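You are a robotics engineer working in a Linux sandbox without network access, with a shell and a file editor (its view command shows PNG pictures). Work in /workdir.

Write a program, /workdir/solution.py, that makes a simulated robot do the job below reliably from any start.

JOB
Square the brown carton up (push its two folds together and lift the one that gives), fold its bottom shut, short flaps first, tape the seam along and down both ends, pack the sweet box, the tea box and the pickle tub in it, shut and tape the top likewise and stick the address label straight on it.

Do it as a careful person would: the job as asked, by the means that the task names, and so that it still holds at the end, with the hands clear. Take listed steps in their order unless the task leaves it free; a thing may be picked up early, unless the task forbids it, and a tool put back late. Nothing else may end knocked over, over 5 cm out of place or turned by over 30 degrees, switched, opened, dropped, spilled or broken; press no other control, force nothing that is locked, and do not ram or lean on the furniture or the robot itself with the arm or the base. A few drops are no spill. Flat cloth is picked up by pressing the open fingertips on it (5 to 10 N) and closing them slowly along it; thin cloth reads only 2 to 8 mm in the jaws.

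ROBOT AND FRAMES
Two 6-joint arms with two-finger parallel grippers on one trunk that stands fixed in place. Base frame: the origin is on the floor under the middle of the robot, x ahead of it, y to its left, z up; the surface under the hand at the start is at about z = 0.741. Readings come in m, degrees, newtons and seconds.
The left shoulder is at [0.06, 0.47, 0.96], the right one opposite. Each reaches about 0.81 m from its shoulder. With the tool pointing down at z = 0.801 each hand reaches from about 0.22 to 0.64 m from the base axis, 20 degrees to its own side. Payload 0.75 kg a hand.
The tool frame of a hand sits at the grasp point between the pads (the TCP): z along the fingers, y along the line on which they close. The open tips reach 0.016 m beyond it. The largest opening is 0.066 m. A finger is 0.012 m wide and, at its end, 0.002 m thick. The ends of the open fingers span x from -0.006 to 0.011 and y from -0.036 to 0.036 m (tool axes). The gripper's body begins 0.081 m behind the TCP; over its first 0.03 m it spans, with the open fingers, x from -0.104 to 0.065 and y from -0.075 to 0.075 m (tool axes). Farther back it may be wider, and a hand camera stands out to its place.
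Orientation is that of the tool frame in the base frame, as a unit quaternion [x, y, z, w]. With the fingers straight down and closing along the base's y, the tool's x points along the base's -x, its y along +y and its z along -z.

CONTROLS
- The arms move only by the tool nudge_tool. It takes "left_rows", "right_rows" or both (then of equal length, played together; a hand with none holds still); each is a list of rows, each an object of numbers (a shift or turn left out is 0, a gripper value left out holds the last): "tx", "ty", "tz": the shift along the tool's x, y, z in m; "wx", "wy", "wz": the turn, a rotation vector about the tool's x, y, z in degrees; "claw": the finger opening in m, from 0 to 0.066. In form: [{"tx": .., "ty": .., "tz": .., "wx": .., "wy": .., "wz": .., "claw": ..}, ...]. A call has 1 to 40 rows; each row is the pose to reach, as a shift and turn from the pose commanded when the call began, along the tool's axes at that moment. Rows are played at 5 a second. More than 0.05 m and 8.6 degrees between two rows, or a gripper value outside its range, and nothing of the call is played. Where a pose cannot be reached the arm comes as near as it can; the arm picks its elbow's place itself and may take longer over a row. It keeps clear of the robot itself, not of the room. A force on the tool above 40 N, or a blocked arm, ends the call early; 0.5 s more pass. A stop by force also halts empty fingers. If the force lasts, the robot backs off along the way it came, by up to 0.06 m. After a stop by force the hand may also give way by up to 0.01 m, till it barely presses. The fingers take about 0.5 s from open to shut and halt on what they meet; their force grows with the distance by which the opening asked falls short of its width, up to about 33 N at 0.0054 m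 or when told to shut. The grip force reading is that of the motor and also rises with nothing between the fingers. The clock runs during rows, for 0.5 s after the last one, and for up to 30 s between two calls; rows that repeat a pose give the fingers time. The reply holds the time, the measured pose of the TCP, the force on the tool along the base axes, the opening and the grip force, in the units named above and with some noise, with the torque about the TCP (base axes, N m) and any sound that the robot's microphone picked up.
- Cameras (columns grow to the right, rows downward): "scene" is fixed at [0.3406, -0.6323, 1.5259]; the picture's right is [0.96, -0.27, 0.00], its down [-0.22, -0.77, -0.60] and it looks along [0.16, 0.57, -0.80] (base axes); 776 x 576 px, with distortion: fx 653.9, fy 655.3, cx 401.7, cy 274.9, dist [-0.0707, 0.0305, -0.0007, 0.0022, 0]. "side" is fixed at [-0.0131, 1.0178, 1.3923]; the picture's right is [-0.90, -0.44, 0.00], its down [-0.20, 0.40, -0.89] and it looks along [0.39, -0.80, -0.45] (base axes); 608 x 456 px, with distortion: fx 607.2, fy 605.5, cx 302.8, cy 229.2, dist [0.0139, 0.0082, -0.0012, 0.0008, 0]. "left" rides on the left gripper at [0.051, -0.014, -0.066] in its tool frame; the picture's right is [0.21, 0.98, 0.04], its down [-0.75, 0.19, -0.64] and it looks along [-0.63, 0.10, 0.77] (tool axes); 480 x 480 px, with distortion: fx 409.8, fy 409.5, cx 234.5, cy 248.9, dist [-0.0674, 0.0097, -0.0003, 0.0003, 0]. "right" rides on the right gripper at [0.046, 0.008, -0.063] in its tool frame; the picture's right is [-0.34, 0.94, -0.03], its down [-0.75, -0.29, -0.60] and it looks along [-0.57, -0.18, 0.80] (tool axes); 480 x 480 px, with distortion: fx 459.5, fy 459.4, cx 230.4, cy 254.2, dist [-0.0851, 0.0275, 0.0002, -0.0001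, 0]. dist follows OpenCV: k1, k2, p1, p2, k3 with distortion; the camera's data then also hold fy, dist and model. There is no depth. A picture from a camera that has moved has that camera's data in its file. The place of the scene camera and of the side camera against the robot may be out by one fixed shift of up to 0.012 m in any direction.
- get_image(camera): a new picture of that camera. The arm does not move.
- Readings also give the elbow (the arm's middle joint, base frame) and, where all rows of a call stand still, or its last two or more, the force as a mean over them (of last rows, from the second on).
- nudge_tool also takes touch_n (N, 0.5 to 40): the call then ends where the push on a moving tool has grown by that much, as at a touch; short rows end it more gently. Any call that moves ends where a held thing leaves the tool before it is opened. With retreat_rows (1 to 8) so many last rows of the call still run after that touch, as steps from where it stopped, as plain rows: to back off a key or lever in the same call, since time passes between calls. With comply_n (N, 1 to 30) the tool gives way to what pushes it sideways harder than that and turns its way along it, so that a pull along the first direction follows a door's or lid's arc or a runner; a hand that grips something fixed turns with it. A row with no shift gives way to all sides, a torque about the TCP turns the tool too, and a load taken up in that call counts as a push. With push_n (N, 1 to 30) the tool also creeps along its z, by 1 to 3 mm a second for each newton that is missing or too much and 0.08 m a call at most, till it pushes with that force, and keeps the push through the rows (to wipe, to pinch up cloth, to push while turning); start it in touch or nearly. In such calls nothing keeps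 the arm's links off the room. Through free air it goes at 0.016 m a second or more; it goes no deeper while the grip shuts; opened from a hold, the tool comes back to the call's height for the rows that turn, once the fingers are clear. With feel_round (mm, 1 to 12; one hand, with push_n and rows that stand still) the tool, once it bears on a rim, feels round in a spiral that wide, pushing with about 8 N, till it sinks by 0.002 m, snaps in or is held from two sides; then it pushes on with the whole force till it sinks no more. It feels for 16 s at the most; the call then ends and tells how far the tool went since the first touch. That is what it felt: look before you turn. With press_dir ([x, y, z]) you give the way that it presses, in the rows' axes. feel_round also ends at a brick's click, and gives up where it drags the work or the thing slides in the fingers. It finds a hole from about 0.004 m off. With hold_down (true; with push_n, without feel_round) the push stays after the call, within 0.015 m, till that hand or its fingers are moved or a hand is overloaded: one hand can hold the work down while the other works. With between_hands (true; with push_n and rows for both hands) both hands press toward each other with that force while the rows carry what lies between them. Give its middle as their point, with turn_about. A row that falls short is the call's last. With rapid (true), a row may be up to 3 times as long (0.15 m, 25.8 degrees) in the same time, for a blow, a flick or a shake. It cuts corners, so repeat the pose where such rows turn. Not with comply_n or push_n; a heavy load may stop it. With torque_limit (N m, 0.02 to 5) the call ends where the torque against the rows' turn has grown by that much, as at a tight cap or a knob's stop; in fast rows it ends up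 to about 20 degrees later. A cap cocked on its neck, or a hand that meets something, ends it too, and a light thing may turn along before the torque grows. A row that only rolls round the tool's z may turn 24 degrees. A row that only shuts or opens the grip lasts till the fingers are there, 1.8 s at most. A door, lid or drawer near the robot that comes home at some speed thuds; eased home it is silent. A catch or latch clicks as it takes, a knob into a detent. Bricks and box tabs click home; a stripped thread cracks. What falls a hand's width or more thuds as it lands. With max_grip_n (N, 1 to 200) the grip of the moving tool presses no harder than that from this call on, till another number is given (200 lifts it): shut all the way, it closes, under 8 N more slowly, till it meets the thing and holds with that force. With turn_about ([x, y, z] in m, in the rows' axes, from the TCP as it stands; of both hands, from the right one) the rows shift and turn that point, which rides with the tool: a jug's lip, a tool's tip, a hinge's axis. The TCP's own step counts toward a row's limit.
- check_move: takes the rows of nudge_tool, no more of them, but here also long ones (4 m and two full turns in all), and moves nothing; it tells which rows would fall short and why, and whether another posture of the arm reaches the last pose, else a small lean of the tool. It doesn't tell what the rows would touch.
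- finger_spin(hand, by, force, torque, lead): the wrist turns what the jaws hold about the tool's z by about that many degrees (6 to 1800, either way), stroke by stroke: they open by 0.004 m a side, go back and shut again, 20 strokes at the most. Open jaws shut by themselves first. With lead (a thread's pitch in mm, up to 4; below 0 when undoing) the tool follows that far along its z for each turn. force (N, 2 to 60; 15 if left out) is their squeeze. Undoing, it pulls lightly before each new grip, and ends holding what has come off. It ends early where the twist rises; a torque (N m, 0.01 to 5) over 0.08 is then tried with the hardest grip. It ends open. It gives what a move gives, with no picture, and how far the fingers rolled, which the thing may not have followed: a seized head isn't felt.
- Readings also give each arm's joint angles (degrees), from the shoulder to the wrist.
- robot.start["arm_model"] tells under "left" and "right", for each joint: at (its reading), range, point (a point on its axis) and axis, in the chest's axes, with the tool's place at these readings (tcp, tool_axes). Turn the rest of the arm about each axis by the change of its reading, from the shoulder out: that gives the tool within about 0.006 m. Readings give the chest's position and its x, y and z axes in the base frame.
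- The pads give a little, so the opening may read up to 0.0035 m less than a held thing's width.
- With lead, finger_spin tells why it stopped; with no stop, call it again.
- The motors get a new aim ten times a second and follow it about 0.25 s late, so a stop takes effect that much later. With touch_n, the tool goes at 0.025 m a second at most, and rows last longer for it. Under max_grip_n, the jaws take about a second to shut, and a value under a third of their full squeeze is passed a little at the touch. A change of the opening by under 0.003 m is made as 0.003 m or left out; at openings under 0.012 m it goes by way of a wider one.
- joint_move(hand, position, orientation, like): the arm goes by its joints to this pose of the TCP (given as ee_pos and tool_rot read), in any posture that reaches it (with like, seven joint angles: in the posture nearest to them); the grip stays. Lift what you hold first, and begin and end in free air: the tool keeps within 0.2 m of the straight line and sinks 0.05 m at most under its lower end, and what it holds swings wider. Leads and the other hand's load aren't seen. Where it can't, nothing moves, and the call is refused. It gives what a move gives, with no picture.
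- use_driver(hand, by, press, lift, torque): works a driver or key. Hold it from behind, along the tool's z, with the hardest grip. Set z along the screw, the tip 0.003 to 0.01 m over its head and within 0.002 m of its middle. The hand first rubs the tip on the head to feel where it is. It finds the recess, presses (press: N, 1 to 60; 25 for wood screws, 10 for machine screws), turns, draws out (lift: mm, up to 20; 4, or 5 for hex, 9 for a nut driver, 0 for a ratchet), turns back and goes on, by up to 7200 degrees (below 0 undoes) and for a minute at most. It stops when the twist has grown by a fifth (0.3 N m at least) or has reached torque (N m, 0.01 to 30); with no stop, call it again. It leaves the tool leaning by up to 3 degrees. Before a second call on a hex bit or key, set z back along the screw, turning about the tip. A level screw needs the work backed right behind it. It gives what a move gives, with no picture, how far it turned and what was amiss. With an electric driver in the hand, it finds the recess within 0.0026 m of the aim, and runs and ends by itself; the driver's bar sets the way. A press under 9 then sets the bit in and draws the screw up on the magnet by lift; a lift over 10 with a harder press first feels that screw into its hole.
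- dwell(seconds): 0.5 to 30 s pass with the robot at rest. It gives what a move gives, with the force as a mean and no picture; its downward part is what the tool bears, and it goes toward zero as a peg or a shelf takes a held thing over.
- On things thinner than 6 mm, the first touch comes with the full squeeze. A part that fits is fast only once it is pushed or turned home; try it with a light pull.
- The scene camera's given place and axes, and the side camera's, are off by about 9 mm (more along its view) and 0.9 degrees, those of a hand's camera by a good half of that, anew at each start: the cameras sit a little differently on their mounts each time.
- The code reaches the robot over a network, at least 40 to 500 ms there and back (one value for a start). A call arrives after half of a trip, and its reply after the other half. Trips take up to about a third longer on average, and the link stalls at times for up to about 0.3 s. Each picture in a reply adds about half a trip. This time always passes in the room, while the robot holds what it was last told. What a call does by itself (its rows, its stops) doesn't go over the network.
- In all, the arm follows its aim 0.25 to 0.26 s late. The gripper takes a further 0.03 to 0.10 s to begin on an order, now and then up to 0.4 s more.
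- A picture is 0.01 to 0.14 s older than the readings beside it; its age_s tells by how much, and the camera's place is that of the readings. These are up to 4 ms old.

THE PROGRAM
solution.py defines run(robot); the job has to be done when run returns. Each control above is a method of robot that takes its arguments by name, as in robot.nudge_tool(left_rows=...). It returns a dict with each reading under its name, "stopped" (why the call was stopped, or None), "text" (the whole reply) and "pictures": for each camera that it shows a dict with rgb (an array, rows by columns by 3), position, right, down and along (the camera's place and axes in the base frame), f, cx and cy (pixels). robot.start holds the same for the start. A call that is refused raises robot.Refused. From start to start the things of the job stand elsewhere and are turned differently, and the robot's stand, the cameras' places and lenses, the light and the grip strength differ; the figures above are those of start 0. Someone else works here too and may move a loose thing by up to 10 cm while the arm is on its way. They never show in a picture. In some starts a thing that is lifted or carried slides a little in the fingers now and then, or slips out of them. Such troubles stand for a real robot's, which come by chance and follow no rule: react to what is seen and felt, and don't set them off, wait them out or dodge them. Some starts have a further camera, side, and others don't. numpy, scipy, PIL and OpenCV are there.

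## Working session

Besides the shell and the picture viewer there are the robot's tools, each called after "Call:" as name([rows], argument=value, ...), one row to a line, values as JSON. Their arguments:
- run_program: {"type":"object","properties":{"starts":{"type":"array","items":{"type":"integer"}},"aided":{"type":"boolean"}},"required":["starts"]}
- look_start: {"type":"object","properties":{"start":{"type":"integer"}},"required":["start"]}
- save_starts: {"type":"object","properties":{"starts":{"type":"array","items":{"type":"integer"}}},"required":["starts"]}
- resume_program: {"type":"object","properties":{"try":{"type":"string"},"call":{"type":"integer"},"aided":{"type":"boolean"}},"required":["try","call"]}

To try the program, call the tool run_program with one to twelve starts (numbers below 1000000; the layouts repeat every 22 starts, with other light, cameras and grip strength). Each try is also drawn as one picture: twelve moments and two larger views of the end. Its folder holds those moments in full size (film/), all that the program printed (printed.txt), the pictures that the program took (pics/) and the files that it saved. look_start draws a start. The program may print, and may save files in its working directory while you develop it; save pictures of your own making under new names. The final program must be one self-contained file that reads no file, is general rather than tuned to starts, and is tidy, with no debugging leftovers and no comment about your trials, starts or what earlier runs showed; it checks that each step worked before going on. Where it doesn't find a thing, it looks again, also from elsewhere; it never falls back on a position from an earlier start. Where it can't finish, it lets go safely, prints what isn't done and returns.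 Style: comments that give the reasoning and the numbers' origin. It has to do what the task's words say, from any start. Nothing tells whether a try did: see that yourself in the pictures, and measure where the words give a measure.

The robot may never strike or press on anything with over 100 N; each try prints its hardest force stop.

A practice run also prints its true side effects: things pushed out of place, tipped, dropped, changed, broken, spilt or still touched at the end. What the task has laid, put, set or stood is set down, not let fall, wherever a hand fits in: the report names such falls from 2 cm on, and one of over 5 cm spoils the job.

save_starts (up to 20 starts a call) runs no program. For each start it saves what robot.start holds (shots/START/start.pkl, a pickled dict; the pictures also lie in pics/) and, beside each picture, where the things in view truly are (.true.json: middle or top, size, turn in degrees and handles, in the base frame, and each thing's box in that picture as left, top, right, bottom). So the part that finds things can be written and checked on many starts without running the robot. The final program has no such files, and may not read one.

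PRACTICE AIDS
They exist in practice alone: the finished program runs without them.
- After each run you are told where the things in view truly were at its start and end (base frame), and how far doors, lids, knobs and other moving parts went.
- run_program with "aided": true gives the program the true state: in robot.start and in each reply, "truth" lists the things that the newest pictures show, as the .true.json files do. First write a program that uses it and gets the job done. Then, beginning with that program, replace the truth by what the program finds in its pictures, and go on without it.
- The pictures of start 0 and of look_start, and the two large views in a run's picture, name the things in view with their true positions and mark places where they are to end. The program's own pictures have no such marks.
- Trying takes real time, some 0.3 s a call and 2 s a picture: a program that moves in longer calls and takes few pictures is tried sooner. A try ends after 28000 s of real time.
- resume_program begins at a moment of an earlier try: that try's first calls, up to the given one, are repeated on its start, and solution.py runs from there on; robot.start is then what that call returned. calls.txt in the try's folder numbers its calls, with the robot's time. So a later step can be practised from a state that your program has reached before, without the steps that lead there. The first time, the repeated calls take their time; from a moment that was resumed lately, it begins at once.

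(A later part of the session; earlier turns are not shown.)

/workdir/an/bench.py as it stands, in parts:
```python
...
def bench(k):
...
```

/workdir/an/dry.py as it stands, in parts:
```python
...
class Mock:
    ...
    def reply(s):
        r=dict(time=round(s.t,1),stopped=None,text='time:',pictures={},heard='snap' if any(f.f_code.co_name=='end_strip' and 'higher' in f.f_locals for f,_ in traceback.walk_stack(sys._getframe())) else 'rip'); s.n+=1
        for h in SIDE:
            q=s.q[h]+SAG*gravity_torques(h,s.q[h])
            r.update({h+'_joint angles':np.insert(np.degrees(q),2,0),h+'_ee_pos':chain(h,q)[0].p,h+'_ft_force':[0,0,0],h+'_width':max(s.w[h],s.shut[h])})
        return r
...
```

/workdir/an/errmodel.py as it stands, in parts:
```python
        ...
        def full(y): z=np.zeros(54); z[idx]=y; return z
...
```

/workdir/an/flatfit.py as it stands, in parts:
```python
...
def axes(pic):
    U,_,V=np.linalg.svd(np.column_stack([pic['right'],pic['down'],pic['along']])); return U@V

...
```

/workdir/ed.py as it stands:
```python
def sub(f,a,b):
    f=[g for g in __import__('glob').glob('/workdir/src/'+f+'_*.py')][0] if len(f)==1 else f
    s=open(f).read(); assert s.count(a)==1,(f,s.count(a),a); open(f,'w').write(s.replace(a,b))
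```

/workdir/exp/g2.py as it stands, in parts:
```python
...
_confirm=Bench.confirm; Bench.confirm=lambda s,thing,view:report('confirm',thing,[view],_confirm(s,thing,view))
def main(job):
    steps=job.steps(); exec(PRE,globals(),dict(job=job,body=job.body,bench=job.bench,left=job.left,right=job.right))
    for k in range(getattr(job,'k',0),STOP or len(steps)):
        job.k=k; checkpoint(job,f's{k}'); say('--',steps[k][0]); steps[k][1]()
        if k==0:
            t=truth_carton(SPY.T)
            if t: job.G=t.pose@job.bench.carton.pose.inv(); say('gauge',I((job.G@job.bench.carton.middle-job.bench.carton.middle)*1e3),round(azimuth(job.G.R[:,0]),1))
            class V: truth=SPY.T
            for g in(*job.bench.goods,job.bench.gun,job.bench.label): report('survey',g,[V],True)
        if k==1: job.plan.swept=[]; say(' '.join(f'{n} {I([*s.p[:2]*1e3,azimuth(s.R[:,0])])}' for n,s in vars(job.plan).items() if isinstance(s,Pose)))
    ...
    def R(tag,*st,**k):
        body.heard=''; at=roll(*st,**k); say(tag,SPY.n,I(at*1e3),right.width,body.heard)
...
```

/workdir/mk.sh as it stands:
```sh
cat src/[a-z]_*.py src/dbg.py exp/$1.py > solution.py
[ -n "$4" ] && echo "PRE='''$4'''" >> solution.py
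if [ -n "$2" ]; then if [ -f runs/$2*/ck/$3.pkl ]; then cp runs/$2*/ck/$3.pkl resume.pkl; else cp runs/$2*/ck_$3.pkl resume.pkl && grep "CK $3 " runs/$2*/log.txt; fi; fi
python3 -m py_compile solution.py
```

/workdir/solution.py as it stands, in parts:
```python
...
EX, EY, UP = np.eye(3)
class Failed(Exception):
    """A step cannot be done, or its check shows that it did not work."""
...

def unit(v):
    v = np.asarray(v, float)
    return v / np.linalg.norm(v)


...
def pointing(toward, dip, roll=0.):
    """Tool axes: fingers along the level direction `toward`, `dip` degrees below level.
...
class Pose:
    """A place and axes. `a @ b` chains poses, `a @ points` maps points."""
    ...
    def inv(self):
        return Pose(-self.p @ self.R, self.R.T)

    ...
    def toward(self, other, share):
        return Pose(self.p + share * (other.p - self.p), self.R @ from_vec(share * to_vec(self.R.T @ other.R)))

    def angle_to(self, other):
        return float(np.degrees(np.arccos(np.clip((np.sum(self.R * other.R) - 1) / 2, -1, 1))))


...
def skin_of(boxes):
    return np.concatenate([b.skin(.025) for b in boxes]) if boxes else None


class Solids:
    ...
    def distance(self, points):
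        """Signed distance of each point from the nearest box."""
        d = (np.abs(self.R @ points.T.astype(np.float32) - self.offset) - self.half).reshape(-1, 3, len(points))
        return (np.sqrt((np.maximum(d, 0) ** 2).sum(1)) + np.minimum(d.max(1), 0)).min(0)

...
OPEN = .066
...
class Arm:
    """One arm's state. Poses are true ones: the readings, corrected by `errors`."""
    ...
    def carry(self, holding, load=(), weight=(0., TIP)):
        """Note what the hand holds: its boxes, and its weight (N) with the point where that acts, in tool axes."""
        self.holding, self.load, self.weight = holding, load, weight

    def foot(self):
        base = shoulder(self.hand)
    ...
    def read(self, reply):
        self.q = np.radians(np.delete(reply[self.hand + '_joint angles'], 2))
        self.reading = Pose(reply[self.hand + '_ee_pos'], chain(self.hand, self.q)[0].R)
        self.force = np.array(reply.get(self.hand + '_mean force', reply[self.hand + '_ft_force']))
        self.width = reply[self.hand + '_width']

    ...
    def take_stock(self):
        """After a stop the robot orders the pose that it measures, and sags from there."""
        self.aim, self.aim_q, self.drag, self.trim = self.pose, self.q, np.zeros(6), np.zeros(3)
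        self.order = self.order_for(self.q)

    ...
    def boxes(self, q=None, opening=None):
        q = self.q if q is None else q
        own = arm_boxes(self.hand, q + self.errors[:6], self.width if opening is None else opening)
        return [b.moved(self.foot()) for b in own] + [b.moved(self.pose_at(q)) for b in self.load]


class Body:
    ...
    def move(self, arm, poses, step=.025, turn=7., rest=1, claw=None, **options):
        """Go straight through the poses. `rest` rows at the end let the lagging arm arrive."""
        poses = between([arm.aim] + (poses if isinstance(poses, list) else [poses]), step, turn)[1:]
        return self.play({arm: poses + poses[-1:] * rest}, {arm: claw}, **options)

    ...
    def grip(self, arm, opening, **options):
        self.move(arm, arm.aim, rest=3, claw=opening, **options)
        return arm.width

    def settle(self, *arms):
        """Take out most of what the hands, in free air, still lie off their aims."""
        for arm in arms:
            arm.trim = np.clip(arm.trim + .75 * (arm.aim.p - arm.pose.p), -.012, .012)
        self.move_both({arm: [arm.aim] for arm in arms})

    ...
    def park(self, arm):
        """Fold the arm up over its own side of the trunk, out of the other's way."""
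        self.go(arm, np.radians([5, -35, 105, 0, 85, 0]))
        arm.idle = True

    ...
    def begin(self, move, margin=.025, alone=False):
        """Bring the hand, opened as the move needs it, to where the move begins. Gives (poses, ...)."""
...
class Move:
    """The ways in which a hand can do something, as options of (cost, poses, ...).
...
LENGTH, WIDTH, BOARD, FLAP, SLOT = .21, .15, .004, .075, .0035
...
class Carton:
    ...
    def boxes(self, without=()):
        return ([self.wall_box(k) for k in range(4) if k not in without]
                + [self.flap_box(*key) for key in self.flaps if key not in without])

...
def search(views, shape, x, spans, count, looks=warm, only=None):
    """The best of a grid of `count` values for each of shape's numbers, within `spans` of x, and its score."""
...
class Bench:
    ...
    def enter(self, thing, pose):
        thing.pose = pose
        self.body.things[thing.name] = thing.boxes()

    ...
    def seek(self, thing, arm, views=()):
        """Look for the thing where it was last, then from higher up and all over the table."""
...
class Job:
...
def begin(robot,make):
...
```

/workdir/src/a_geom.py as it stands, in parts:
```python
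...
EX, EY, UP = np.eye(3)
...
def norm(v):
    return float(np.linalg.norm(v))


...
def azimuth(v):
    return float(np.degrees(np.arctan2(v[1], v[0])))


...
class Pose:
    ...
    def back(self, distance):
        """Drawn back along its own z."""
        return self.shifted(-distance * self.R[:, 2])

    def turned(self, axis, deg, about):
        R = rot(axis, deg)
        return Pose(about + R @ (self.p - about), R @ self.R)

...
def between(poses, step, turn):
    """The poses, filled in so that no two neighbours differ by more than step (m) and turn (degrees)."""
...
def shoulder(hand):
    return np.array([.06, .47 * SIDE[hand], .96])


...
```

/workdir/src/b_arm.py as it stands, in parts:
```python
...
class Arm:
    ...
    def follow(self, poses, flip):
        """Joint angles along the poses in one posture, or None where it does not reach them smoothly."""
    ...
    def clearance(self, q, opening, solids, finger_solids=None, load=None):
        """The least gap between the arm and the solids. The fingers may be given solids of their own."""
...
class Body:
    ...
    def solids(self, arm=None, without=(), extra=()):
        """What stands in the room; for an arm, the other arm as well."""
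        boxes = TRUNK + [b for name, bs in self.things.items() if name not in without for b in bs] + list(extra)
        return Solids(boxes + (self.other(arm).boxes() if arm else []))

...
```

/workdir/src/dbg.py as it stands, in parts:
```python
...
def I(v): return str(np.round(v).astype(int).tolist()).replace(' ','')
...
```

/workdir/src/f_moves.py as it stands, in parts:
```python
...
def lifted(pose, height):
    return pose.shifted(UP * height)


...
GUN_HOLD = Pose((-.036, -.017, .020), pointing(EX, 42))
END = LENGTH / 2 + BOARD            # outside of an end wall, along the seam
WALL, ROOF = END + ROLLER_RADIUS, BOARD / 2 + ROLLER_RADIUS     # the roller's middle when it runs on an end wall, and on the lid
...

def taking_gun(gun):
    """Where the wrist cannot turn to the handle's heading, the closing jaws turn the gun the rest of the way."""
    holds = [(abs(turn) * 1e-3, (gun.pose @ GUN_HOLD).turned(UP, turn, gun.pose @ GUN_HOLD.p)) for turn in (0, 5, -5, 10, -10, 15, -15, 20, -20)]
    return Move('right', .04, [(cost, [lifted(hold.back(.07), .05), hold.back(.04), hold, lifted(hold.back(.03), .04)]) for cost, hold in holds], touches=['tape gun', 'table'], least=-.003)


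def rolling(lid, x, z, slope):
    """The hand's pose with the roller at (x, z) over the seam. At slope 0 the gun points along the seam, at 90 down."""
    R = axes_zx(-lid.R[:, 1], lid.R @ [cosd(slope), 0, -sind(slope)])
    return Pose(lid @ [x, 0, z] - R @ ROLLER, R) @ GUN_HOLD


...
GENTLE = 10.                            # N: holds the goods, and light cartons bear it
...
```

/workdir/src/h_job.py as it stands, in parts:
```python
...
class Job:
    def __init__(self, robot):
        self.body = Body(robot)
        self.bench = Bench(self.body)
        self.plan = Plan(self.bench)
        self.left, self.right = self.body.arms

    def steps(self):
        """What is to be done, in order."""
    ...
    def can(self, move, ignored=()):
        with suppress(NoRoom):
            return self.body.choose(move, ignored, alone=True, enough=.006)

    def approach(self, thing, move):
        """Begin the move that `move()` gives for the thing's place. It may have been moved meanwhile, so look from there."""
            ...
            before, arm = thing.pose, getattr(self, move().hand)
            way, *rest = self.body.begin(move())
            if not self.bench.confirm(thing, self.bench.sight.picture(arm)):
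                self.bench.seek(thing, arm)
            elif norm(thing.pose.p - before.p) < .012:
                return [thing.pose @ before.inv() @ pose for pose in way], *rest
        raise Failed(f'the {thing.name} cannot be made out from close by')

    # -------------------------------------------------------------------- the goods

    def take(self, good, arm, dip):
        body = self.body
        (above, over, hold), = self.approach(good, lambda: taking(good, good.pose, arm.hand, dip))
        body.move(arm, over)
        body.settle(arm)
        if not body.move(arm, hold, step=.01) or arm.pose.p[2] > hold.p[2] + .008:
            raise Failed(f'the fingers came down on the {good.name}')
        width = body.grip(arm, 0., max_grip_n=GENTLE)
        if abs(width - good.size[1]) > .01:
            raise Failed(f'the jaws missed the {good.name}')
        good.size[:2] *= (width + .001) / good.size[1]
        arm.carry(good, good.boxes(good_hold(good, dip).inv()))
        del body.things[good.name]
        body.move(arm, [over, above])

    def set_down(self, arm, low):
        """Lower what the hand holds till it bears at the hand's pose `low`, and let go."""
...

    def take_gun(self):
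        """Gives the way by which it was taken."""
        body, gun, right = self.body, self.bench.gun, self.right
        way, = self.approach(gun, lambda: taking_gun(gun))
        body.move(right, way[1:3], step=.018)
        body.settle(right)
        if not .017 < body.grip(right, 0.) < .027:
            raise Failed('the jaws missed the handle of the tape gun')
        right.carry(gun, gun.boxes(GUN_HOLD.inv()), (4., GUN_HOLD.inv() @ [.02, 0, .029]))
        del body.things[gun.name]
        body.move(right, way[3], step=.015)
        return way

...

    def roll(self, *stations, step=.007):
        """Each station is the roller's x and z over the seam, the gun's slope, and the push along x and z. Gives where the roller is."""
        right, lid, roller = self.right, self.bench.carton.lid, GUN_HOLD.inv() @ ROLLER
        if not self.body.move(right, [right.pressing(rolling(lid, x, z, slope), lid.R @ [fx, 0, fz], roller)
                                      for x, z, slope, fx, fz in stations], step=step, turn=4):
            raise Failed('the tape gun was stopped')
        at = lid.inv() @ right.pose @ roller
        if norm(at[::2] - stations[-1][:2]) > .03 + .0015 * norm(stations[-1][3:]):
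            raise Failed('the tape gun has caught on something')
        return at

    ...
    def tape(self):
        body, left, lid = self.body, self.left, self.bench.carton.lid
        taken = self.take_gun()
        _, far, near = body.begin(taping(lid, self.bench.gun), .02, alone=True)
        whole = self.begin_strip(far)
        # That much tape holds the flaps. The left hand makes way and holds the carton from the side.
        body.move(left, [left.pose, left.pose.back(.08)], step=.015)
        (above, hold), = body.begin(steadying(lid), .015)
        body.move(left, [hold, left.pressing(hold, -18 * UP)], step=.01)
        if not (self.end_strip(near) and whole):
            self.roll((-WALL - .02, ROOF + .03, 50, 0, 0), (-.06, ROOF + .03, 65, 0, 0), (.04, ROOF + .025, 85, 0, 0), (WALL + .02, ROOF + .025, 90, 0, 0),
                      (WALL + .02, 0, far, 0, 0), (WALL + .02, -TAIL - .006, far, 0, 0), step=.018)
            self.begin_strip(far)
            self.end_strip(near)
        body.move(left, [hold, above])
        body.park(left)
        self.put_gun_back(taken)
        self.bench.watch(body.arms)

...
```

```bash
cd /workdir && sed -n 85,160p src/b_arm.py; cat src/dbg.py
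```

```text
    def clearance(self, q, opening, solids, finger_solids=None, load=None):
        """The least gap between the arm and the solids. The fingers may be given solids of their own."""
        tool, joints, _ = chain(self.hand, q + self.errors[:6])
        tool = self.foot() @ tool
        links = link_points(joints)
        gaps = solids.distance(np.concatenate([links, tool @ BODY_POINTS]))
        gaps[:len(links)] -= LINK_RADIUS
        near = finger_points(round(opening, 3))
        if load is not None:
            near = np.concatenate([near, load])
        return float(min(gaps.min(), (finger_solids or solids).distance(tool @ near).min()))

    def boxes(self, q=None, opening=None):
        q = self.q if q is None else q
        own = arm_boxes(self.hand, q + self.errors[:6], self.width if opening is None else opening)
        return [b.moved(self.foot()) for b in own] + [b.moved(self.pose_at(q)) for b in self.load]


class Body:
    """Both arms: straight moves by rows, and moves by the joints round what is in the way."""

    def __init__(self, robot):
        self.robot = robot
        self.left, self.right = self.arms = Arm('left'), Arm('right')
        self.things = {}                # name: boxes of all that the arms have to keep clear of
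        self.scene_errors = np.zeros(6)     # shift and tilt of the scene camera
        self.chance = np.random.default_rng(0)
        self.heard = ''                 # the sounds since this was last emptied
        self.note(robot.start)
        for arm in self.arms:
            arm.take_stock()

    def note(self, reply):
        self.reply = reply
        self.heard += str(reply.get('heard') or '')
        for arm in self.arms:
            arm.read(reply)
            if reply.get('stopped'):
                arm.take_stock()
        return not reply.get('stopped')

    def other(self, arm):
        return self.right if arm is self.left else self.left

    def solids(self, arm=None, without=(), extra=()):
        """What stands in the room; for an arm, the other arm as well."""
        boxes = TRUNK + [b for name, bs in self.things.items() if name not in without for b in bs] + list(extra)
        return Solids(boxes + (self.other(arm).boxes() if arm else []))

    def play(self, rows, claws, ease=1., **options):
        """Play one pose a row for each arm in `rows`. False if the robot stopped early."""
        first, count = 0, len(next(iter(rows.values())))
        while first < count:
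            angles = {arm: [arm.solve(pose.shifted(arm.trim), arm.flipped)
                            for pose in poses[first:first + 40]] for arm, poses in rows.items()}
            if any(q is None or (q < JOINT_LOW).any() or (q > JOINT_HIGH).any() for path in angles.values() for q in path):
                raise Failed('an arm does not reach')
            call = {}
            for arm, path in angles.items():
                start = arm.order.inv()
                steps = [start @ arm.order_for(q, ease) for q in path]
                arm.order, arm.aim = arm.order @ steps[-1], rows[arm][first + len(path) - 1]
                call[arm.hand + '_rows'] = [
                    dict(zip(ROW_KEYS, [*s.p.tolist(), *np.degrees(to_vec(s.R)).tolist()])) for s in steps]
                if claws.get(arm) is not None:
                    for row, claw in zip(call[arm.hand + '_rows'], np.broadcast_to(claws[arm], count)[first:]):
                        row['claw'] = float(claw)
            if self.note(self.robot.nudge_tool(**call, **options)):
                first += 40
                continue
            # Card that slides off both fingers is reported as lost even if the hand only pushed it.
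            stop = re.search(r'in row (\d+) \((\w+) hand\): the held thing left', self.reply['stopped'])
            if not stop or getattr(self, stop[2]).holding:
                return False
            first += int(stop[1])


# ---- development only
import pickle, os, time, copy
LOG=open('log.txt','w')
def say(*a): print(*a,file=LOG); LOG.flush()
def I(v): return str(np.round(v).astype(int).tolist()).replace(' ','')
CAL0={'left':[-0.09,0.02,0.19,0.56,0.13,-2.86,-8.57,0.21,6.25,-0.09,0.04,0.03,2.84,0.75,2.34,-0.08,0.21,0.06],
'right':[0.28,-0.13,0.06,-2.52,-0.42,4.32,5.52,-3.94,-2.94,0.1,-0.03,0.05,-1.08,3.73,2.43,0.1,0.57,0.19]}
def cal0(h):
    z=np.array(CAL0[h]); return np.r_[np.radians(z[:6]),z[12:15]/1e3-[0,0,.001],np.radians(z[15:18]),z[6:9]/1e3,np.radians(z[9:12])]
class Spy:
    def __init__(s,robot,n=0,truth=None):
        s.r=robot; s.start=robot.start; s.Refused=robot.Refused; s.n=n; s.log=[]; s.T=dict(truth or {}); s.now={}; s.body=None; s.eat(robot.start,'start',{})
    def eat(s,r,kind,kw):
        s.now={t['name']:t for t in r.get('truth') or []}; s.T.update(s.now)
        if kind=='get_image':
            os.makedirs('p',exist_ok=True)
            for c,p in r['pictures'].items():
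                if 'mock' not in os.getcwd(): cv2.imwrite(f'p/{s.n:03d}_{c}.png',p['rgb'][...,::-1])
        elif kind!='start':
            extra=[l for l in r['text'].split('\n') if not l.startswith(('time:','left_','right_','chest')) and not any(k in l for k in('allow a turn','stops so far'))]
            if extra: say('TEXT',s.n,extra)
        s.log.append(dict(n=s.n,kind=kind,kw=kw,reply=r,errors=[a.errors.copy() for a in s.body.arms] if s.body else None))
    def __getattr__(s,name):
        if name.startswith('__'): raise AttributeError(name)
        def call(**kw):
            try: r=getattr(s.r,name)(**kw)
            except s.Refused as e:
                say('REFUSED',name,str(e)[:200]); raise
            s.n+=1; s.eat(r,name,kw); return r
        return call
    def carton(s,tag=''):
        c=s.T['brown carton']; g=lambda n:(lambda v:'?' if v is None else round(v))(s.now.get('brown carton '+n,{}).get('now'))
        say(f"{tag} #{s.n} C{I(np.array(c['centre'])*1e3)} yaw {c.get('yaw')} tilt {c.get('tilt')} wall {s.wall()} botLRFB {[g(n+' bottom flap') for n in('left','right','front','back')]} top {[g(n+' top flap') for n in('left','right','front','back')]}".replace("'","").replace(', ',','))
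    def wall(s):
        for n,f in(('left',1),('right',1),('back',-1)):
            if f'brown carton {n} wall' in s.now: return round(90+f*(s.now[f'brown carton {n} wall']['now']-90),1)
def show(tag,*arms):
    for a in arms: say(f"{tag} #{SPY.n} {a.hand[0]} e={I((a.pose.p-a.aim.p)*1e3)} er={I(np.degrees(to_vec(a.pose.R@a.aim.R.T)))} F={I(a.force)} w={a.width}")
def checkpoint(job,name):
    b=getattr(job,'body',job); r=b.robot; b.robot=None
    pickle.dump((SPY.n,SPY.T,job),open(f'ck_{name}.pkl','wb')); b.robot=r; say(f'== CK {name} #{SPY.n} t={b.reply["time"]}')
def begin(robot,make):
    global SPY
    import sys,types
    m=sys.modules.get(Pose.__module__) or sys.modules.setdefault(Pose.__module__,types.ModuleType(Pose.__module__))
    for k,v in list(globals().items()):
        if isinstance(v,type) and v.__module__==Pose.__module__: setattr(m,k,v)
    if robot.start.get('time')==0:
        SPY=Spy(robot); job=make(SPY)
    else:
        n,T,job=unp('/workdir/resume.pkl'); SPY=Spy(robot,n,T); getattr(job,'body',job).robot=SPY
    SPY.body=getattr(job,'body',job)
    return job
def tbox(t,grow=0):
    h=np.array(t['size'])/2+grow; return [Box(placed(t['centre'],t['yaw']),*zip(-h,h))]
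def world0(b):
    for a in b.arms: a.errors=cal0(a.hand); a.take_stock()
    b.things={n:tbox(SPY.T[n]) for n in('sweet box','tea box','pickle tub')}
    b.things['table']=[Box(Pose(),(.15,1.2),(-1,1),(.6,.741))]
    b.things['feeder']=[Box(placed((.62,.147,.741),-93),(-.06,.06),(-.075,.07),(0,.076))]
    b.things['leaflet']=[Box(placed((.83,-.214,.741),-93),(-.21,.21),(-.1,.1),(0,.265))]
    b.things['gun']=[x.moved(placed((.468,-.494,.770),21)) for x in GUN_BOXES]
GUN_BOXES=[Box(Pose(),(-.153,-.02),(-.027,-.007),(-.017,.017)),*[Box(placed((.036,.01,0),y),(-.053,.053),(-.021,.021),(-.029,.026)) for y in(0,45,90,135)],Box(Pose(),(.09,.153),(-.062,.02),(-.029,.029))]
def run(robot):
    global JOB
    t0=time.time(); JOB=job=begin(robot,MAKE)
    try: main(job)
    except Exception:
        import traceback,sys; e=sys.exc_info(); tb=traceback.extract_tb(e[2]); say('EXC',SPY.n,repr(e[1]),'>'.join(x.name for x in tb[2:]),'|',[x.line[:150] for x in tb if x.name in Job.__dict__][-1:],'' if isinstance(e[1],Failed) else tb[-1].line)
    finally:
        pickle.dump(SPY.log,open('log.pkl','wb')); say('real',round(time.time()-t0))
MAKE=Body
def true_carton(b,look=True):
    if look: b.robot.get_image(camera='scene')
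    T={n[13:]:t for n,t in SPY.now.items() if n.startswith('brown carton')}; N=('front','right','back','left')
    c=Carton(Pose(),SPY.wall()); A=[];B=[]
    for k,n in enumerate(N):
        t=T.get(n+' wall' if k else '')
        if t: A.append(c.wall(k).p); B.append(t['centre'])
        for e,en in((-1,'bottom'),(1,'top')):
            t=T.get(f'{n} {en} flap'); c.flaps[k,e]=SPY.T.get(f'brown carton {n} {en} flap',{'now':0})['now']
            if t: A.append(c.flap_box(k,e).pose.p); B.append(t['centre'])
    A,B=np.array(A),np.array(B); R=Rotation.align_vectors(B-B.mean(0),A-A.mean(0))[0].as_matrix()
    c.pose=Pose(B.mean(0)-R@A.mean(0),R); err=abs(c.pose@A-B).max()
    if err>.002: say('model err',err)
    b.things['carton']=c.boxes(); b.c=c
    return c
class Unp(pickle.Unpickler):
    def find_class(s,m,n): return globals()[n] if m in('<run_path>','__main__','builtins') and n in globals() else super().find_class(m,n)
def unp(f): return Unp(open(f,'rb')).load()
_begin=Body.begin
def begin_why(self,m,*a,**k):
    try: return _begin(self,m,*a,**k)
    except NoRoom as e:
        import sys
        if not QUIET and sys._getframe(1).f_code.co_name!='look': say('WHY',e); why(self,m,k.get('alone'))
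        raise
QUIET=False
def why(b,m,alone=False,ignored=()):
    out=[]; arm=getattr(b,m.hand); load=skin_of(m.load); far=Solids([Box(Pose(),(9,10),(9,10),(9,10))])
    S={n:Solids(v) for n,v in {**b.things,'trunk':TRUNK,**({} if alone else {'other':b.other(arm).boxes()})}.items() if n not in (*m.ignores,*ignored)}
    for j,o in enumerate(m.options):
        poses=between(o[1],.04,12.)
        for f in(0,1):
            path=arm.follow(poses,f)
            if path is None:
                n=next(n for n in range(len(poses)) if arm.follow(poses[max(n-1,0):n+1],f) is None); q=arm.solve(poses[n],f)
                out.append((-1+n/len(poses)*.5,f'opt{j} f{f} reach {n}/{len(poses)} p={I(poses[n].p*1e3)} q={None if q is None else I(np.degrees(q))}'))
            else:
                g,n,name=min((arm.clearance(q,m.opening,s,far if name in m.touches else s,load),n,name) for n,q in enumerate(path) for name,s in S.items())
                out.append((g,f'opt{j} f{f} gap {g:.3f} to {name} at {n}/{len(poses)} p={I(poses[n].p*1e3)}'))
    for _,t in sorted(out)[::-1][:1]: say('WHY',arm.hand,t)
Body.begin=begin_why
def row(tag,*arms):
    c=SPY.T['brown carton']; g=lambda n:(lambda v:'?' if v is None else round(v))(SPY.now.get('brown carton '+n,{}).get('now'))
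    say(f"{tag} #{SPY.n} "+' '.join(f"{a.hand[0]} e{I((a.pose.p-a.aim.p)*1e3)} F{I(a.force)}" for a in arms)+f" C{I(np.array(c['centre'])*1e3)} y{c.get('yaw'):.0f} t{c.get('tilt')} w{SPY.wall()} {[g(n+f' {ROWEND} flap') for n in('left','right','front','back')]}".replace("'","").replace(', ',','))
ROWEND='bottom'
_note=Body.note
JOB=None
def note_ck(self,reply):
    ok=_note(self,reply)
    if JOB is not None and 'mock' not in os.getcwd():
        os.makedirs('ck',exist_ok=True); r=self.robot; self.robot=None; pickle.dump((SPY.n,SPY.T,JOB),open(f'ck/{SPY.n}.pkl','wb')); self.robot=r
    return ok
Body.note=note_ck
```

```bash
cd /workdir && cat dev.py | head -70; cat an/dry.py; cat dryall.sh; cat ed.py; cat py; cat lg.sh
```

```text
"""from dev import * : loads the sources into this namespace (offline analysis)"""
import sys,glob,os
_src=''.join(open(f).read() for f in sorted(glob.glob('/workdir/src/[a-z]_*.py'))+['/workdir/src/dbg.py'])
_cwd=os.getcwd(); os.makedirs('/tmp/mock',exist_ok=True); os.chdir('/tmp/mock'); exec(compile(_src,'src','exec')); os.chdir(_cwd)
def ck(run,n):
    return unp(glob.glob(f'/workdir/runs/{run}'+('' if run[-1]=='/' else '*')+f'/ck/{n}.pkl')[0])
def runlog(run): return pickle.load(open(glob.glob(f'/workdir/runs/{run}'+('' if run[-1]=='/' else '*')+'/log.pkl')[0],'rb'))
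say=print
import json
def truth(n):
    T={}
    for f in glob.glob(f'/workdir/shots/{n}/pics/*.true.json'):
        for t in json.load(open(f))['things']: T[t['name']]=t
    return T
def shot(n): return pickle.load(open(f'/workdir/shots/{n}/start.pkl','rb'))
LAY=pickle.load(open('/workdir/an/lay.pkl','rb'))
class Rb:
    def __init__(s,start): s.start=start
def views_of(run,upto=10**9):
    """body and the Views of a run"""
    L=runlog(run); b=Body(Rb(L[0]['reply'])); V=[]
    for e in L[1:upto]:
        if e['kind']=='get_image':
            (c,p),=e['reply']['pictures'].items(); v=View(p,b,getattr(b,c,None)); v.n=e['n']; v.truth={t['name']:t for t in e['reply'].get('truth') or []}; V.append(v)
        else: b.note(e['reply'])
    return b,V
def shot_view(n):
    s=shot(n); b=Body(Rb(s)); return b,View(s['pictures']['scene'],b)
def mont(ims,cols,w,name='/workdir/v/a.png'):
    ims=[cv2.resize(i,(w,int(w*i.shape[0]/i.shape[1])),interpolation=cv2.INTER_AREA) for i in ims]; h=max(i.shape[0] for i in ims)
    ims=[np.pad(i,((0,h-i.shape[0]),(0,0),(0,0))) for i in ims]; ims+=[ims[0]*0]*(-len(ims)%cols)
    cv2.imwrite(name,np.vstack([np.hstack(ims[i:i+cols]) for i in range(0,len(ims),cols)])[...,::-1])
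np.set_printoptions(precision=2,suppress=True,linewidth=200)
def job_view(run,n,L=None):
    """the Job as it was before picture n, and that picture's View"""
    L=L or {e['n']:e for e in runlog(run)}; m=n
    while not glob.glob(f'/workdir/runs/{run}'+('' if run[-1]=='/' else '*')+f'/ck/{m}.pkl'): m-=1
    job=ck(run,m)[2]; (c,p),=L[n]['reply']['pictures'].items(); v=View(p,job.body,getattr(job.body,c,None)); v.truth={t['name']:t for t in L[n]['reply'].get('truth') or []}
    return job,v
"""kinematic dry run of the whole job on layouts, perception stubbed: ./py an/dry.py 0 1 2"""
import dev
from dev import *
from an.bench import bench
import traceback

class Mock:
    class Refused(Exception): pass
    def __init__(s):
        s.start=shot(0); s.q={h:np.radians(np.delete(s.start[h+'_joint angles'],2)) for h in SIDE}; s.w={h:OPEN for h in SIDE}; s.t=1; s.n=0; s.shut={h:0 for h in SIDE}
    def reply(s):
        r=dict(time=round(s.t,1),stopped=None,text='time:',pictures={},heard='snap' if any(f.f_code.co_name=='end_strip' and 'higher' in f.f_locals for f,_ in traceback.walk_stack(sys._getframe())) else 'rip'); s.n+=1
        for h in SIDE:
            q=s.q[h]+SAG*gravity_torques(h,s.q[h])
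            r.update({h+'_joint angles':np.insert(np.degrees(q),2,0),h+'_ee_pos':chain(h,q)[0].p,h+'_ft_force':[0,0,0],h+'_width':max(s.w[h],s.shut[h])})
        return r
    def nudge_tool(s,**k):
        for h in SIDE:
            o=last=chain(h,s.q[h])[0]
            for r in k.get(h+'_rows',[]):
                v=np.array([r[x] for x in ROW_KEYS]); p=o@Pose(v[:3],from_vec(np.radians(v[3:])))
                if 'claw' in r:
                    s.w[h]=r['claw']; s.shut[h]=0
                    if r['claw']==0:
                        f=sys._getframe()
                        while f.f_code.co_name in('nudge_tool','play','move','grip'): f=f.f_back
                        n=f.f_code.co_name; s.shut[h]=f.f_locals['good'].size[1] if n=='take' else .0217 if n=='take_gun' else 0 if n in('begin','shut') else .0034
                assert norm(p.p-last.p)<.05 and p.angle_to(last)<8.6,('row too long',norm(p.p-last.p),p.angle_to(last)); last=p
                q=inverse(h,p,s.q[h][4]<0); s.q[h]=s.q[h] if q is None else q
        s.t+=.8+.2*len(k.get('left_rows') or k['right_rows']); return s.reply()
    def joint_move(s,hand,position,orientation,like):
        s.q[hand]=inverse(hand,Pose(position,Rotation.from_quat(orientation).as_matrix()),like[5]<0); s.t+=2.5; return s.reply()
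    def dwell(s,seconds): s.t+=seconds; return s.reply()
def track(self,views,shift=.015,corners=None,flaps=None):
    last=self.carton; c=last.at(last.pose,np.mean(corners) if corners else None)
    if corners and corners[0]>30: c.pose=c.pose.shifted(level(last.middle-c.middle))
    c.flaps.update({k:np.mean(v) if v[1]<100 else 88 for k,v in (flaps or {}).items()})
    return self.enter_carton(c)
Bench.track=track; Bench.confirm=lambda *a:True; Bench.spot=lambda *a:True; Bench.survey=lambda s:None; Sight.picture=lambda *a:None; Sight.overview=lambda *a:[]
exec(open('/workdir/an/dry_stubs.py').read())
def dry(k):
    b,B=bench(k); R=b.robot=Mock(); job=Job.__new__(Job); job.body=b; job.bench=B; job.left,job.right=b.arms; job.plan=Plan(B)
    out=[]; t0=time.time(); f=f'/tmp/plan{k}.pkl'
    try:
        for j,(name,step) in enumerate(job.steps()):
            t=R.t
            if j==1 and '-c' in sys.argv and os.path.exists(f):
                job.plan.__dict__.update(unp(f))
            else: step()
            if j==1: pickle.dump({a:v for a,v in job.plan.__dict__.items() if a not in('bench','body','swept')},open(f,'wb'))
            out.append(f'{R.t-t:.0f}')
        print(k,'OK',' '.join(out),f'| t={R.t:.0f} n={R.n} cpu={time.time()-t0:.0f}',flush=True)
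    except Exception as e:
        tb=[x for x in traceback.extract_tb(e.__traceback__)][1:]; L=dev._src.split('\n')
        print(k,'FAIL',j,name,repr(e),'>'.join(x.name for x in tb if x.name in Job.__dict__),[L[x.lineno-1].strip()[:110] for x in tb if x.filename=='src' and x.name in Job.__dict__][-1:] if isinstance(e,Failed) else L[tb[-1].lineno-1],flush=True)
    return job
if __name__=='__main__':
    for k in [int(a) for a in sys.argv[1:] if a[0]!='-']: dry(k)
# sh dryall.sh "flags" layouts...
F=$1; shift; rm -f /tmp/dry_*.txt
echo $@ | tr ' ' '\n' | xargs -P2 -I{} sh -c "./py an/dry.py {} $F > /tmp/dry_{}.txt 2>&1"
for k in $@; do cat /tmp/dry_$k.txt | cut -c1-230; done
def sub(f,a,b):
    f=[g for g in __import__('glob').glob('/workdir/src/'+f+'_*.py')][0] if len(f)==1 else f
    s=open(f).read(); assert s.count(a)==1,(f,s.count(a),a); open(f,'w').write(s.replace(a,b))
#!/bin/sh
PYTHONPATH=/workdir:$PYTHONPATH exec python3 "$@"
# sh lg.sh RUN [n] : last n lines of each start's log
for d in $(ls -d runs/$1* | sort -V); do echo "# $d"; grep -v "^== CK\|^real" $d/log.txt | tail -${2:-5} | cut -c1-${3:-210}; done
```

```bash
cd /workdir && cat an/bench.py an/dry_stubs.py; cat > an/gunlay.py <<'E'
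from dev import *
from an.bench import bench
for k in range(22):
    b,B=bench(k); g=B.gun; r=b.right; p=g.pose.p; d=g.pose@GUN_HOLD.p-shoulder('right')
    s=''
    for turn in range(-30,31,5):
        pose=g.pose.turned(UP,turn,g.pose@[.05,0,0]); hold=pose@GUN_HOLD
        way=between([lifted(hold.back(.07),.05),hold.back(.04),hold,lifted(hold.back(.03),.04)],.04,12)
        best=None
        for f in(0,1):
            path=r.follow(way,f)
            if path is not None:
                gap=min(r.clearance(q,.04,b.solids(without=['tape gun']),b.solids(without=['tape gun','table'])) for q in path)
                best=max(best or -1,gap)
        s+='   .' if best is None else f'{min(best,.099)*1e3:4.0f}'
    print(k,I(p[:2]*1e3),f'yaw {azimuth(g.pose.R[:,0]):4.0f} rad {azimuth(d):4.0f} r {norm(d[:2]):.2f}',s)
E
./py an/gunlay.py
```

```text
from dev import *
FURN=pickle.load(open('/workdir/an/furn.pkl','rb'))
FIX={7:(.2,.25,0)}
def bench(k):
    T=LAY[k]; b=Body(Rb(shot(0))); B=Bench(b); Z=B.height; x=FIX.get(k,FURN[k][1]); B.table=placed((x[0],x[1],Z),x[2])
    b.things['table']=[Box(Pose(),(.1,1.3),(-1.2,1),(.6,Z))]; b.things['counter']=[Box(B.table,(0,.7),(-.01,.5),(0,.055))]
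    x=FURN[k][2]; b.things['leaflet']=[Box(placed((x[0],x[1],Z),x[2])@Pose(R=rot(EY,-62)),(0,.3),(-.212,.212),(-.16,.002))]
    P=lambda n,d=0:placed(np.r_[T[n]['centre'][:2],Z],T[n]['yaw']+d)
    flat=Carton(P('brown carton').shifted(UP*BOARD))
    for g in B.goods: g.size=np.array(T[g.name]['size']); B.enter(g,P(g.name))
    B.enter(B.label,P('address label',90)); B.enter(B.gun,P('red tape gun') if 'red tape gun' in T else placed(np.r_[(flat.pose@[.39,0,0])[:2],Z],T['brown carton']['yaw']+100))
    B.carton=flat; b.things['carton']=flat.boxes()
    return b,B
_pressing=Arm.pressing
def pressing(self,pose,force,at=TIP):
    q=self.solve(_pressing(self,pose,force,at),self.flipped)
    if q is None or (q<JOINT_LOW).any() or (q>JOINT_HIGH).any(): raise Failed('pressing out of reach')
    return pose
Arm.pressing=pressing
0 [468,-494] yaw   21 rad   -8 r 0.38    4   .   4   4   4   4   4   4   4   4   4   4   4
1 [517,-527] yaw  -16 rad   -9 r 0.42   -1   2   4   4   4   4   4   .   4   4   4   4   4
2 [582,-557] yaw   46 rad  -14 r 0.52    4   4   4   4   4   4   4   4   4   4   4   4   .
3 [422,-436] yaw   18 rad    1 r 0.33  -11 -12 -10   .   .  -8  -6   3   4   4   4   4   4
4 [598,-529] yaw   48 rad  -10 r 0.54    4   4   4   4   4   4   4   4   4   4   4   .   .
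5 [511,-451] yaw   33 rad   -2 r 0.43    .   4   4   4   4   4   4   4   4   4   4   4   4
6 [577,-525] yaw  -25 rad   -7 r 0.48   -1  -1   4   4   4   4   4   4   4   .   4   4   4
7 [435,-594] yaw    2 rad  -23 r 0.37    4   4   .  -5  -6  -3  -3   4   4   4   4   4   4
8 [296,-709] yaw  -58 rad  -47 r 0.30   -1   2   4  -4  -8 -25 -28   .   . -28 -28 -17   0
9 [614,-536] yaw  -41 rad   -6 r 0.52   -2  -2  -2  -1   2   4   4   4   4   4   4   4   .
10 [681,-444] yaw   75 rad   -1 r 0.63    4   4   4   4   4   .   .   .   .   .   .   .   .
11 [311,-605] yaw  -43 rad  -30 r 0.25   -2  -2  -8 -22 -28   .   .   .   .   .   . -32 -28
12 [550,-524] yaw   72 rad  -11 r 0.50    4   4   4   4   4   4   4   4   4   4   .   .   .
13 [514,-504] yaw   11 rad   -8 r 0.43    4   4   4   .   4   4   4   4   4   4   4   4   4
14 [536,-511] yaw   87 rad   -9 r 0.50    4   4   4   4   4   4   4   4   .   .   .   .   .
15 [432,-483] yaw   13 rad   -6 r 0.34   -6  -8  -8   .  -8  -6  -1   4   4   4   4   4   4
16 [645,-498] yaw   -3 rad   -4 r 0.55   -2  -2  -0   4   4   4   .   4   4   4   4   4   4
17 [514,-447] yaw   30 rad   -1 r 0.43    4   .   4   4   4   4   4   4   4   4   4   4   4
18 [444,-412] yaw   59 rad    3 r 0.38    4   4   4   4   4   4   4   4   4   4   4   4   4
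19 [579,-457] yaw   46 rad   -3 r 0.51    4   4   4   4   4   4   4   4   4   4   4   4   4
20 [370,-640] yaw    4 rad  -35 r 0.33    . -28 -28 -25  -3   4   4   4   4   4   4   4   4
21 [347,-479] yaw   13 rad   -7 r 0.26    .   .   .   .   .   . -31 -30 -28 -16  -0   4   4
```

```bash
cd /workdir && ls runs/060_start13/; grep -n "TEXT" runs/060_start13/log.txt | head -5 | cut -c1-300; grep -l "held thing left" runs/*/log.txt | wc -l; grep -h "slid\|slipp" runs/*/log.txt | cut -c1-200 | head; cat src/d_sight.py | sed -n 195,296p
```

```text
calls.txt
ck
ck_s0.pkl
ck_s1.pkl
ck_s2.pkl
film
film.png
log.pkl
log.txt
p
pics
printed.txt
solution.py
12:TEXT 62 ['stopped in row 6 (left hand): the held thing left the tool; the commanded pose is now the measured one']
3
    The thing may be larger where its first `faint` corners lie, and where the picture's border, the robot or
    one of the boxes `blinds` may cut the outline. Gives x, and for each outline its usual miss (m) and its uncut share.
    """
    x, doubt, measures = np.array(x, float), np.array(doubt), []
    first = corners(x)
    for view, pixels in sightings:
        reach = pixels @ BEARINGS.T
        beyond = view.ground(pixels[reach.argmax(0)] + 3 * BEARINGS, first[:, 2].mean())
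        measures.append((view, reach.max(0) + .5, view.sees(beyond, blinds), norm(first.mean(0) - view.pose.p) / view.focal[0]))

    def misses(change):
        points, parts = corners(x + change * doubt), []
        for view, reach, whole, _ in measures:
            over = view.pixels(points) @ BEARINGS.T - reach
            parts.append(np.minimum(over.max(0), 0) + whole * (.9 * np.maximum(over[faint:].max(0), 0) + .1 * np.maximum(over.max(0), 0)))
        return np.concatenate(parts + [3 * change])

    change = np.zeros(len(x))
    for scale in (10, 1.5):
        change = least_squares(misses, change, bounds=(-3, 3), loss='cauchy' if scale < 2 else 'soft_l1', f_scale=scale, max_nfev=25).x
    whole = np.array([m[2] for m in measures])
    metres = np.abs(misses(change)[:-len(x)]).reshape(whole.shape) * [m[3:] for m in measures]
    return x + change * doubt, (np.minimum(metres, .006).sum(1) + .004) / ((metres > 0).sum(1) + 1), whole.mean(1)


CARD_TONE = np.array([0, .19, .27])         # the carton's colour against white paper


class Sight:
    """Takes pictures, and picks out colours in them."""

    def __init__(self, body):
        self.body = body
        self.casts = {}         # each camera's colour cast
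        self.wood = 0.          # the yellowest that the table gets
        self.mounts = {arm: arm.reading.inv() @ told_pose(body.reply['pictures'][arm.hand]) for arm in body.arms}

    def picture(self, arm=None):
        name = arm.hand if arm else 'scene'
        return View(self.body.robot.get_image(camera=name)['pictures'][name], self.body, arm)

    def overview(self):
        """A list with a picture by the scene camera, if that could be calibrated."""
        return [self.picture()] if None in self.casts else []

    def look(self, arm, target, distance, swerve=0., dip=60., roll=None):
        """A picture of `target` by the hand's camera, as nearly as the arm can from the given side.

        swerve: how far the view's heading departs from that of the arm; roll: 180 has the camera under the hand.
        """
        body, side, options = self.body, SIDE[arm.hand], []
        rolls = [(abs(d) * 5e-5, roll + d) for d in (0, -20, 20)] if roll is not None else [(0, r) for r in range(45, 360, 45)]
        for turn, lower, (cost, r) in itertools.product((0, -15, 15, -30, 30), (0, 8, 16, 24, 32, -8), rolls):
            along = heading(azimuth(target - shoulder(arm.hand)) + side * (swerve + turn))
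            along = along * cosd(dip - lower) - UP * sind(dip - lower)
            # The fingers fill the picture's lower corners, so the target is put above its middle.
            R = axes_zx(along, np.cross(along, UP)) @ rot(UP, side * r) @ rot(EX, -6)
            options.append((cost + abs(turn) * 1e-4 + abs(lower) * 1.5e-4, [Pose(target - along * distance, R) @ self.mounts[arm].inv()]))
        body.begin(Move(arm.hand, OPEN, options, load=arm.load, least=.015))
        arm.idle = True
        return self.picture(arm)

    def learn_colours(self, views, card, wood):
        """From points that lie on the carton and on the bare table."""
        def tones(view, points):
            return view.tones_at(view.pixels(points))[view.sees(points)]

        for arm in {view.arm for view in views}:
            seen = np.concatenate([tones(view, card) for view in views if view.arm is arm])
            self.casts[arm] = (np.median([*seen, CARD_TONE], axis=0) - CARD_TONE) * [0, 1, 1]
        self.wood = np.percentile(np.concatenate([tones(view, wood) - self.casts[view.arm] for view in views])[:, 2], 96)

    def coloured(self, view, colour):
        """A mask of the pixels that have this colour."""
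        light, red, yellow = cv2.split(cv2.GaussianBlur(view.tones, (0, 0), .7) - np.float32(self.casts.get(view.arm, 0)))
        lit = light > 3.2
        if colour == 'green':
            return lit & (red < .15 * yellow - .12) & (yellow > .06)
        if colour == 'pink':
            return lit & (red - yellow > .12) & (red > .1) & (red < .78)
        if colour == 'red':
            return lit & (red - .25 * yellow > .55)
        if colour == 'tape':
            return lit & (red > .17 + .2 * yellow) & (red < .6) & (yellow > .5)
        # The exposure follows the scene, so brightness is judged against that of wood and card.
        table = warm(view.tones)
        light = light - (np.percentile(light[table], 70) if table.mean() > .02 else 4.9)
        if colour == 'white':
            return (np.abs(red) < .13) & (np.abs(yellow) < .16) & (light > -.1)
        # Yellow; where the lamp glares on it, it is nearly white.
        return lit & (red > -.03) & (red < .17 + .2 * yellow) & (np.maximum(yellow - self.wood, 0) / .14 + np.maximum(light, 0) / .33 > 1)

    def patches(self, view, colour, height):
        """For each patch of that colour: its outline in pixels, and the middle and area that it has if it lies at that height."""
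        mask = cv2.morphologyEx(self.coloured(view, colour).astype(np.uint8), cv2.MORPH_CLOSE, np.ones((3, 3)))
        mask = cv2.morphologyEx(mask, cv2.MORPH_OPEN, np.ones((3, 3)))
        for contour in cv2.findContours(mask, cv2.RETR_EXTERNAL, cv2.CHAIN_APPROX_SIMPLE)[0]:
            if cv2.contourArea(contour) > 60:
                pixels = cv2.convexHull(contour)[:, 0].astype(float)
                shape = cv2.moments(view.ground(pixels, height)[:, :2].astype(np.float32) * 1e3)
                if shape['m00'] > 0:
                    yield pixels, np.array([shape['m10'], shape['m01']]) / shape['m00'] / 1e3, shape['m00'] / 1e6
```

```bash
cd /workdir && cat > /tmp/e.py <<'E'
from ed import sub
sub('a','''def unit(v):''','''class Missed(Failed):
    """A hand has missed a thing, or lost it."""


def unit(v):''')
sub('b','''        self.holding, self.load, self.weight = holding, load, weight
''','''        self.holding, self.load, self.weight = holding, load, weight
        self.grasp = self.width if holding else 0.
''')
sub('b','''                arm.take_stock()
        return not reply.get('stopped')
''','''                arm.take_stock()
        for arm in self.arms:
            if arm.width < arm.grasp - .012 or arm.holding and f'({arm.hand} hand): the held thing left' in str(reply.get('stopped')):
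                name = arm.holding.name
                arm.carry(False)
                raise Missed(f'the {name} slipped out of the hand')
        return not reply.get('stopped')
''')
sub('b','''            stop = re.search(r'in row (\\d+) \\((\\w+) hand\\): the held thing left', self.reply['stopped'])
            if not stop or getattr(self, stop[2]).holding:
''','''            stop = re.search(r'in row (\\d+) .* the held thing left', self.reply['stopped'])
            if not stop:
''')
s=open('/workdir/src/f_moves.py').read(); a=s.index('def taking_gun'); b=s.index('def rolling')
s=s[:a]+'''def taking_gun(pose):
    hold = pose @ GUN_HOLD
    return Move('right', .04, [(0, [lifted(hold.back(.07), .05), hold.back(.04), hold, lifted(hold.back(.03), .04)])], ['tape gun'], ['table'], least=.002)


def shifting_gun(pose, goal):
    """The hand takes the handle from above and slides the gun over the table."""
    options = []
    for dip, roll, x in itertools.product((80, 70, 95, 110, 55), (180, 0), (-.075, -.05)):
        way = [pose.toward(goal, t) @ Pose((x, -.017, .031), pointing(EX, dip, roll)) for t in np.linspace(0, 1, 3)]
        if dip > 60 or not roll:
            options.append((abs(dip - 80) * 2e-4 + x * .1, [lifted(way[0], .06), *way, lifted(way[-1], .05)]))
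    return Move('right', .048, options, ['tape gun'], ['table'])


'''+s[b:]
open('/workdir/src/f_moves.py','w').write(s)
s=open('/workdir/src/h_job.py').read(); a=s.index('    def take_gun'); b=s.index('    def roll(')
s=s[:a]+'''    def shift_gun(self, change):
        """Slide the gun to a pose that is given in its own axes."""
        body, gun, right = self.body, self.bench.gun, self.right
        self.bench.seek(gun, right)
        way, = body.begin(shifting_gun(gun.pose, gun.pose @ change))
        self.grasp(right, gun, way[1], HANDLE)
        body.move(right, way[2:-1], step=.008, turn=4)
        right.carry(False)
        body.grip(right, .048)
        self.bench.enter(gun, gun.pose @ change)
        self.gun_shift = self.gun_shift @ change
        body.move(right, way[-1])
        self.bench.seek(gun, right)

    def ready_gun(self):
        """Where the wrist cannot turn to the handle's heading, or the trunk is in the way, the gun is first turned a little."""
        gun, others = self.bench.gun, self.body.solids(without=['table', 'tape gun'])
        changes = sorted(itertools.product((0, .02, -.02, .04), (0, .02, -.02, .04, -.04), range(-50, 51, 5)), key=lambda c: norm(c * np.array([600, 600, 1])))

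        def handy(pose, play):
            return all(self.can(taking_gun(pose @ placed((0, 0, 0), turn))) for turn in (0, -play, play))

        def suits(change):
            points = skin_of(gun.boxes(gun.pose @ change))
            return others.distance(points).min() > .01 and handy(gun.pose @ change, 7)

        for _ in range(3):
            if handy(gun.pose, 3):
                return
            for change in filter(suits, (placed((x, y, 0), turn) for x, y, turn in changes)):
                if self.can(shifting_gun(gun.pose, gun.pose @ change)):
                    self.shift_gun(change)
                    break

    def take_gun(self):
        """Gives the way by which it was taken."""
        body, gun, right = self.body, self.bench.gun, self.right
        self.ready_gun()
        way, = self.approach(gun, lambda: taking_gun(gun.pose))
        body.move(right, way[1], step=.018)
        self.grasp(right, gun, way[2], HANDLE)
        right.carry(gun, gun.boxes(GUN_HOLD.inv()), (4., GUN_HOLD.inv() @ [.02, 0, .029]))
        del body.things[gun.name]
        body.move(right, way[3], step=.015)
        return way

    def put_gun_back(self, way):
        body, right = self.body, self.right
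        body.begin(Move('right', right.width, [(0, [way[3], way[2]])], touches=['table'], least=-.01))
        self.set_down(right, way[2])
        self.bench.enter(self.bench.gun, way[2] @ GUN_HOLD.inv())
        body.move(right, way[1::-1])

    def tidy_up(self):
        if norm(self.gun_shift.p) > .025 or self.gun_shift.angle_to(Pose()) > 21:
            self.persist(self.bench.gun, self.right, lambda: self.shift_gun(self.gun_shift.inv()))
        for arm in self.body.arms:
            self.body.park(arm)

'''+s[b:]
open('/workdir/src/h_job.py','w').write(s)
sub('f','''END = LENGTH / 2''','''HANDLE = .022                       # its width in the jaws
END = LENGTH / 2''')
sub('h','''        self.left, self.right = self.body.arms
''','''        self.left, self.right = self.body.arms
        self.gun_shift = Pose()         # how far the robot has moved the tape gun from where it lay
''')
sub('h','''    # -------------------------------------------------------------------- the goods
''','''    def grasp(self, arm, thing, hold, width, **options):
        """Go the last of the way to the hold and shut the jaws, which should then stand that wide."""
        body = self.body
        body.settle(arm)
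        if not body.move(arm, hold, step=.012) or norm(arm.pose.p - hold.p) > .009:
            raise Missed(f'the fingers came down on the {thing.name}')
        body.settle(arm)
        if abs(body.grip(arm, 0., **options) - width) > .2 * width:
            raise Missed(f'the jaws missed the {thing.name}')
        arm.carry(thing)

    def withdraw(self, arm):
        """Let go, and draw the hand back and up as far as the arm can."""
        arm.carry(False)
        arm.idle = True
        with suppress(Failed):
            self.body.move(arm, arm.pose, rest=3, claw=min(arm.width + .025, OPEN), max_grip_n=200)
            self.body.move(arm, arm.aim.back(.03), step=.012)
            self.body.move(arm, lifted(arm.aim, .05))

    def persist(self, thing, arm, action):
        """If the hand misses the thing or loses it, it backs off, looks for it and tries again."""
        for _ in range(3):
            try:
                return action()
            except Missed as trouble:
                print(f'{trouble}; trying again')
                self.withdraw(arm)
                self.bench.seek(thing, arm)
        return action()

    # -------------------------------------------------------------------- the goods
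''')
sub('h','''        body.settle(arm)
        if not body.move(arm, hold, step=.01) or arm.pose.p[2] > hold.p[2] + .008:
            raise Failed(f'the fingers came down on the {good.name}')
        width = body.grip(arm, 0., max_grip_n=GENTLE)
        if abs(width - good.size[1]) > .01:
            raise Failed(f'the jaws missed the {good.name}')
        good.size[:2] *= (width + .001) / good.size[1]
''','''        self.grasp(arm, good, hold, good.size[1], max_grip_n=GENTLE)
        good.size[:2] *= (arm.width + .001) / good.size[1]
''')
sub('h','''        taken = self.take_gun()
''','''        taken = self.persist(self.bench.gun, self.right, self.take_gun)
''')
E
./py /tmp/e.py; sh mk.sh g2 060_start16 199 "job.gun_shift=Pose(); left.grasp=right.grasp=0"; tail -3 solution.py | cut -c1-200
```

```text
            body.move(left, [hold, left.pressing(hold, -18 * UP)], step=.01)
        say('whole',job.end_strip(near)); bench.sight.picture()
PRE='''job.gun_shift=Pose(); left.grasp=right.grasp=0'''
```

```bash
cd /workdir && cat >> src/dbg.py <<'E'
Arm.grasp=0.; Job.gun_shift=Pose()
E
python3 - <<'E'
s=open('/workdir/exp/g2.py').read(); i=s.rindex('def main'); open('/workdir/exp/g2.py','w').write(s[i:])
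E
cat > mk.sh <<'E'
if [ $1 = full ]; then X=; else X=exp/$1.py; fi
cat src/[a-z]_*.py src/dbg.py exp/full.py $X > solution.py
[ -n "$4" ] && echo "PRE='''$4'''" >> solution.py
if [ -n "$2" ]; then D=$(ls -d runs/$2 2>/dev/null || ls -d runs/$2*); if [ -f $D/ck/$3.pkl ]; then cp $D/ck/$3.pkl resume.pkl; else cp $D/ck_$3.pkl resume.pkl && grep "CK $3 " $D/log.txt; fi; fi
python3 -m py_compile solution.py
E
sh mk.sh g2 060_start16 199
```

```text
(no output)
```

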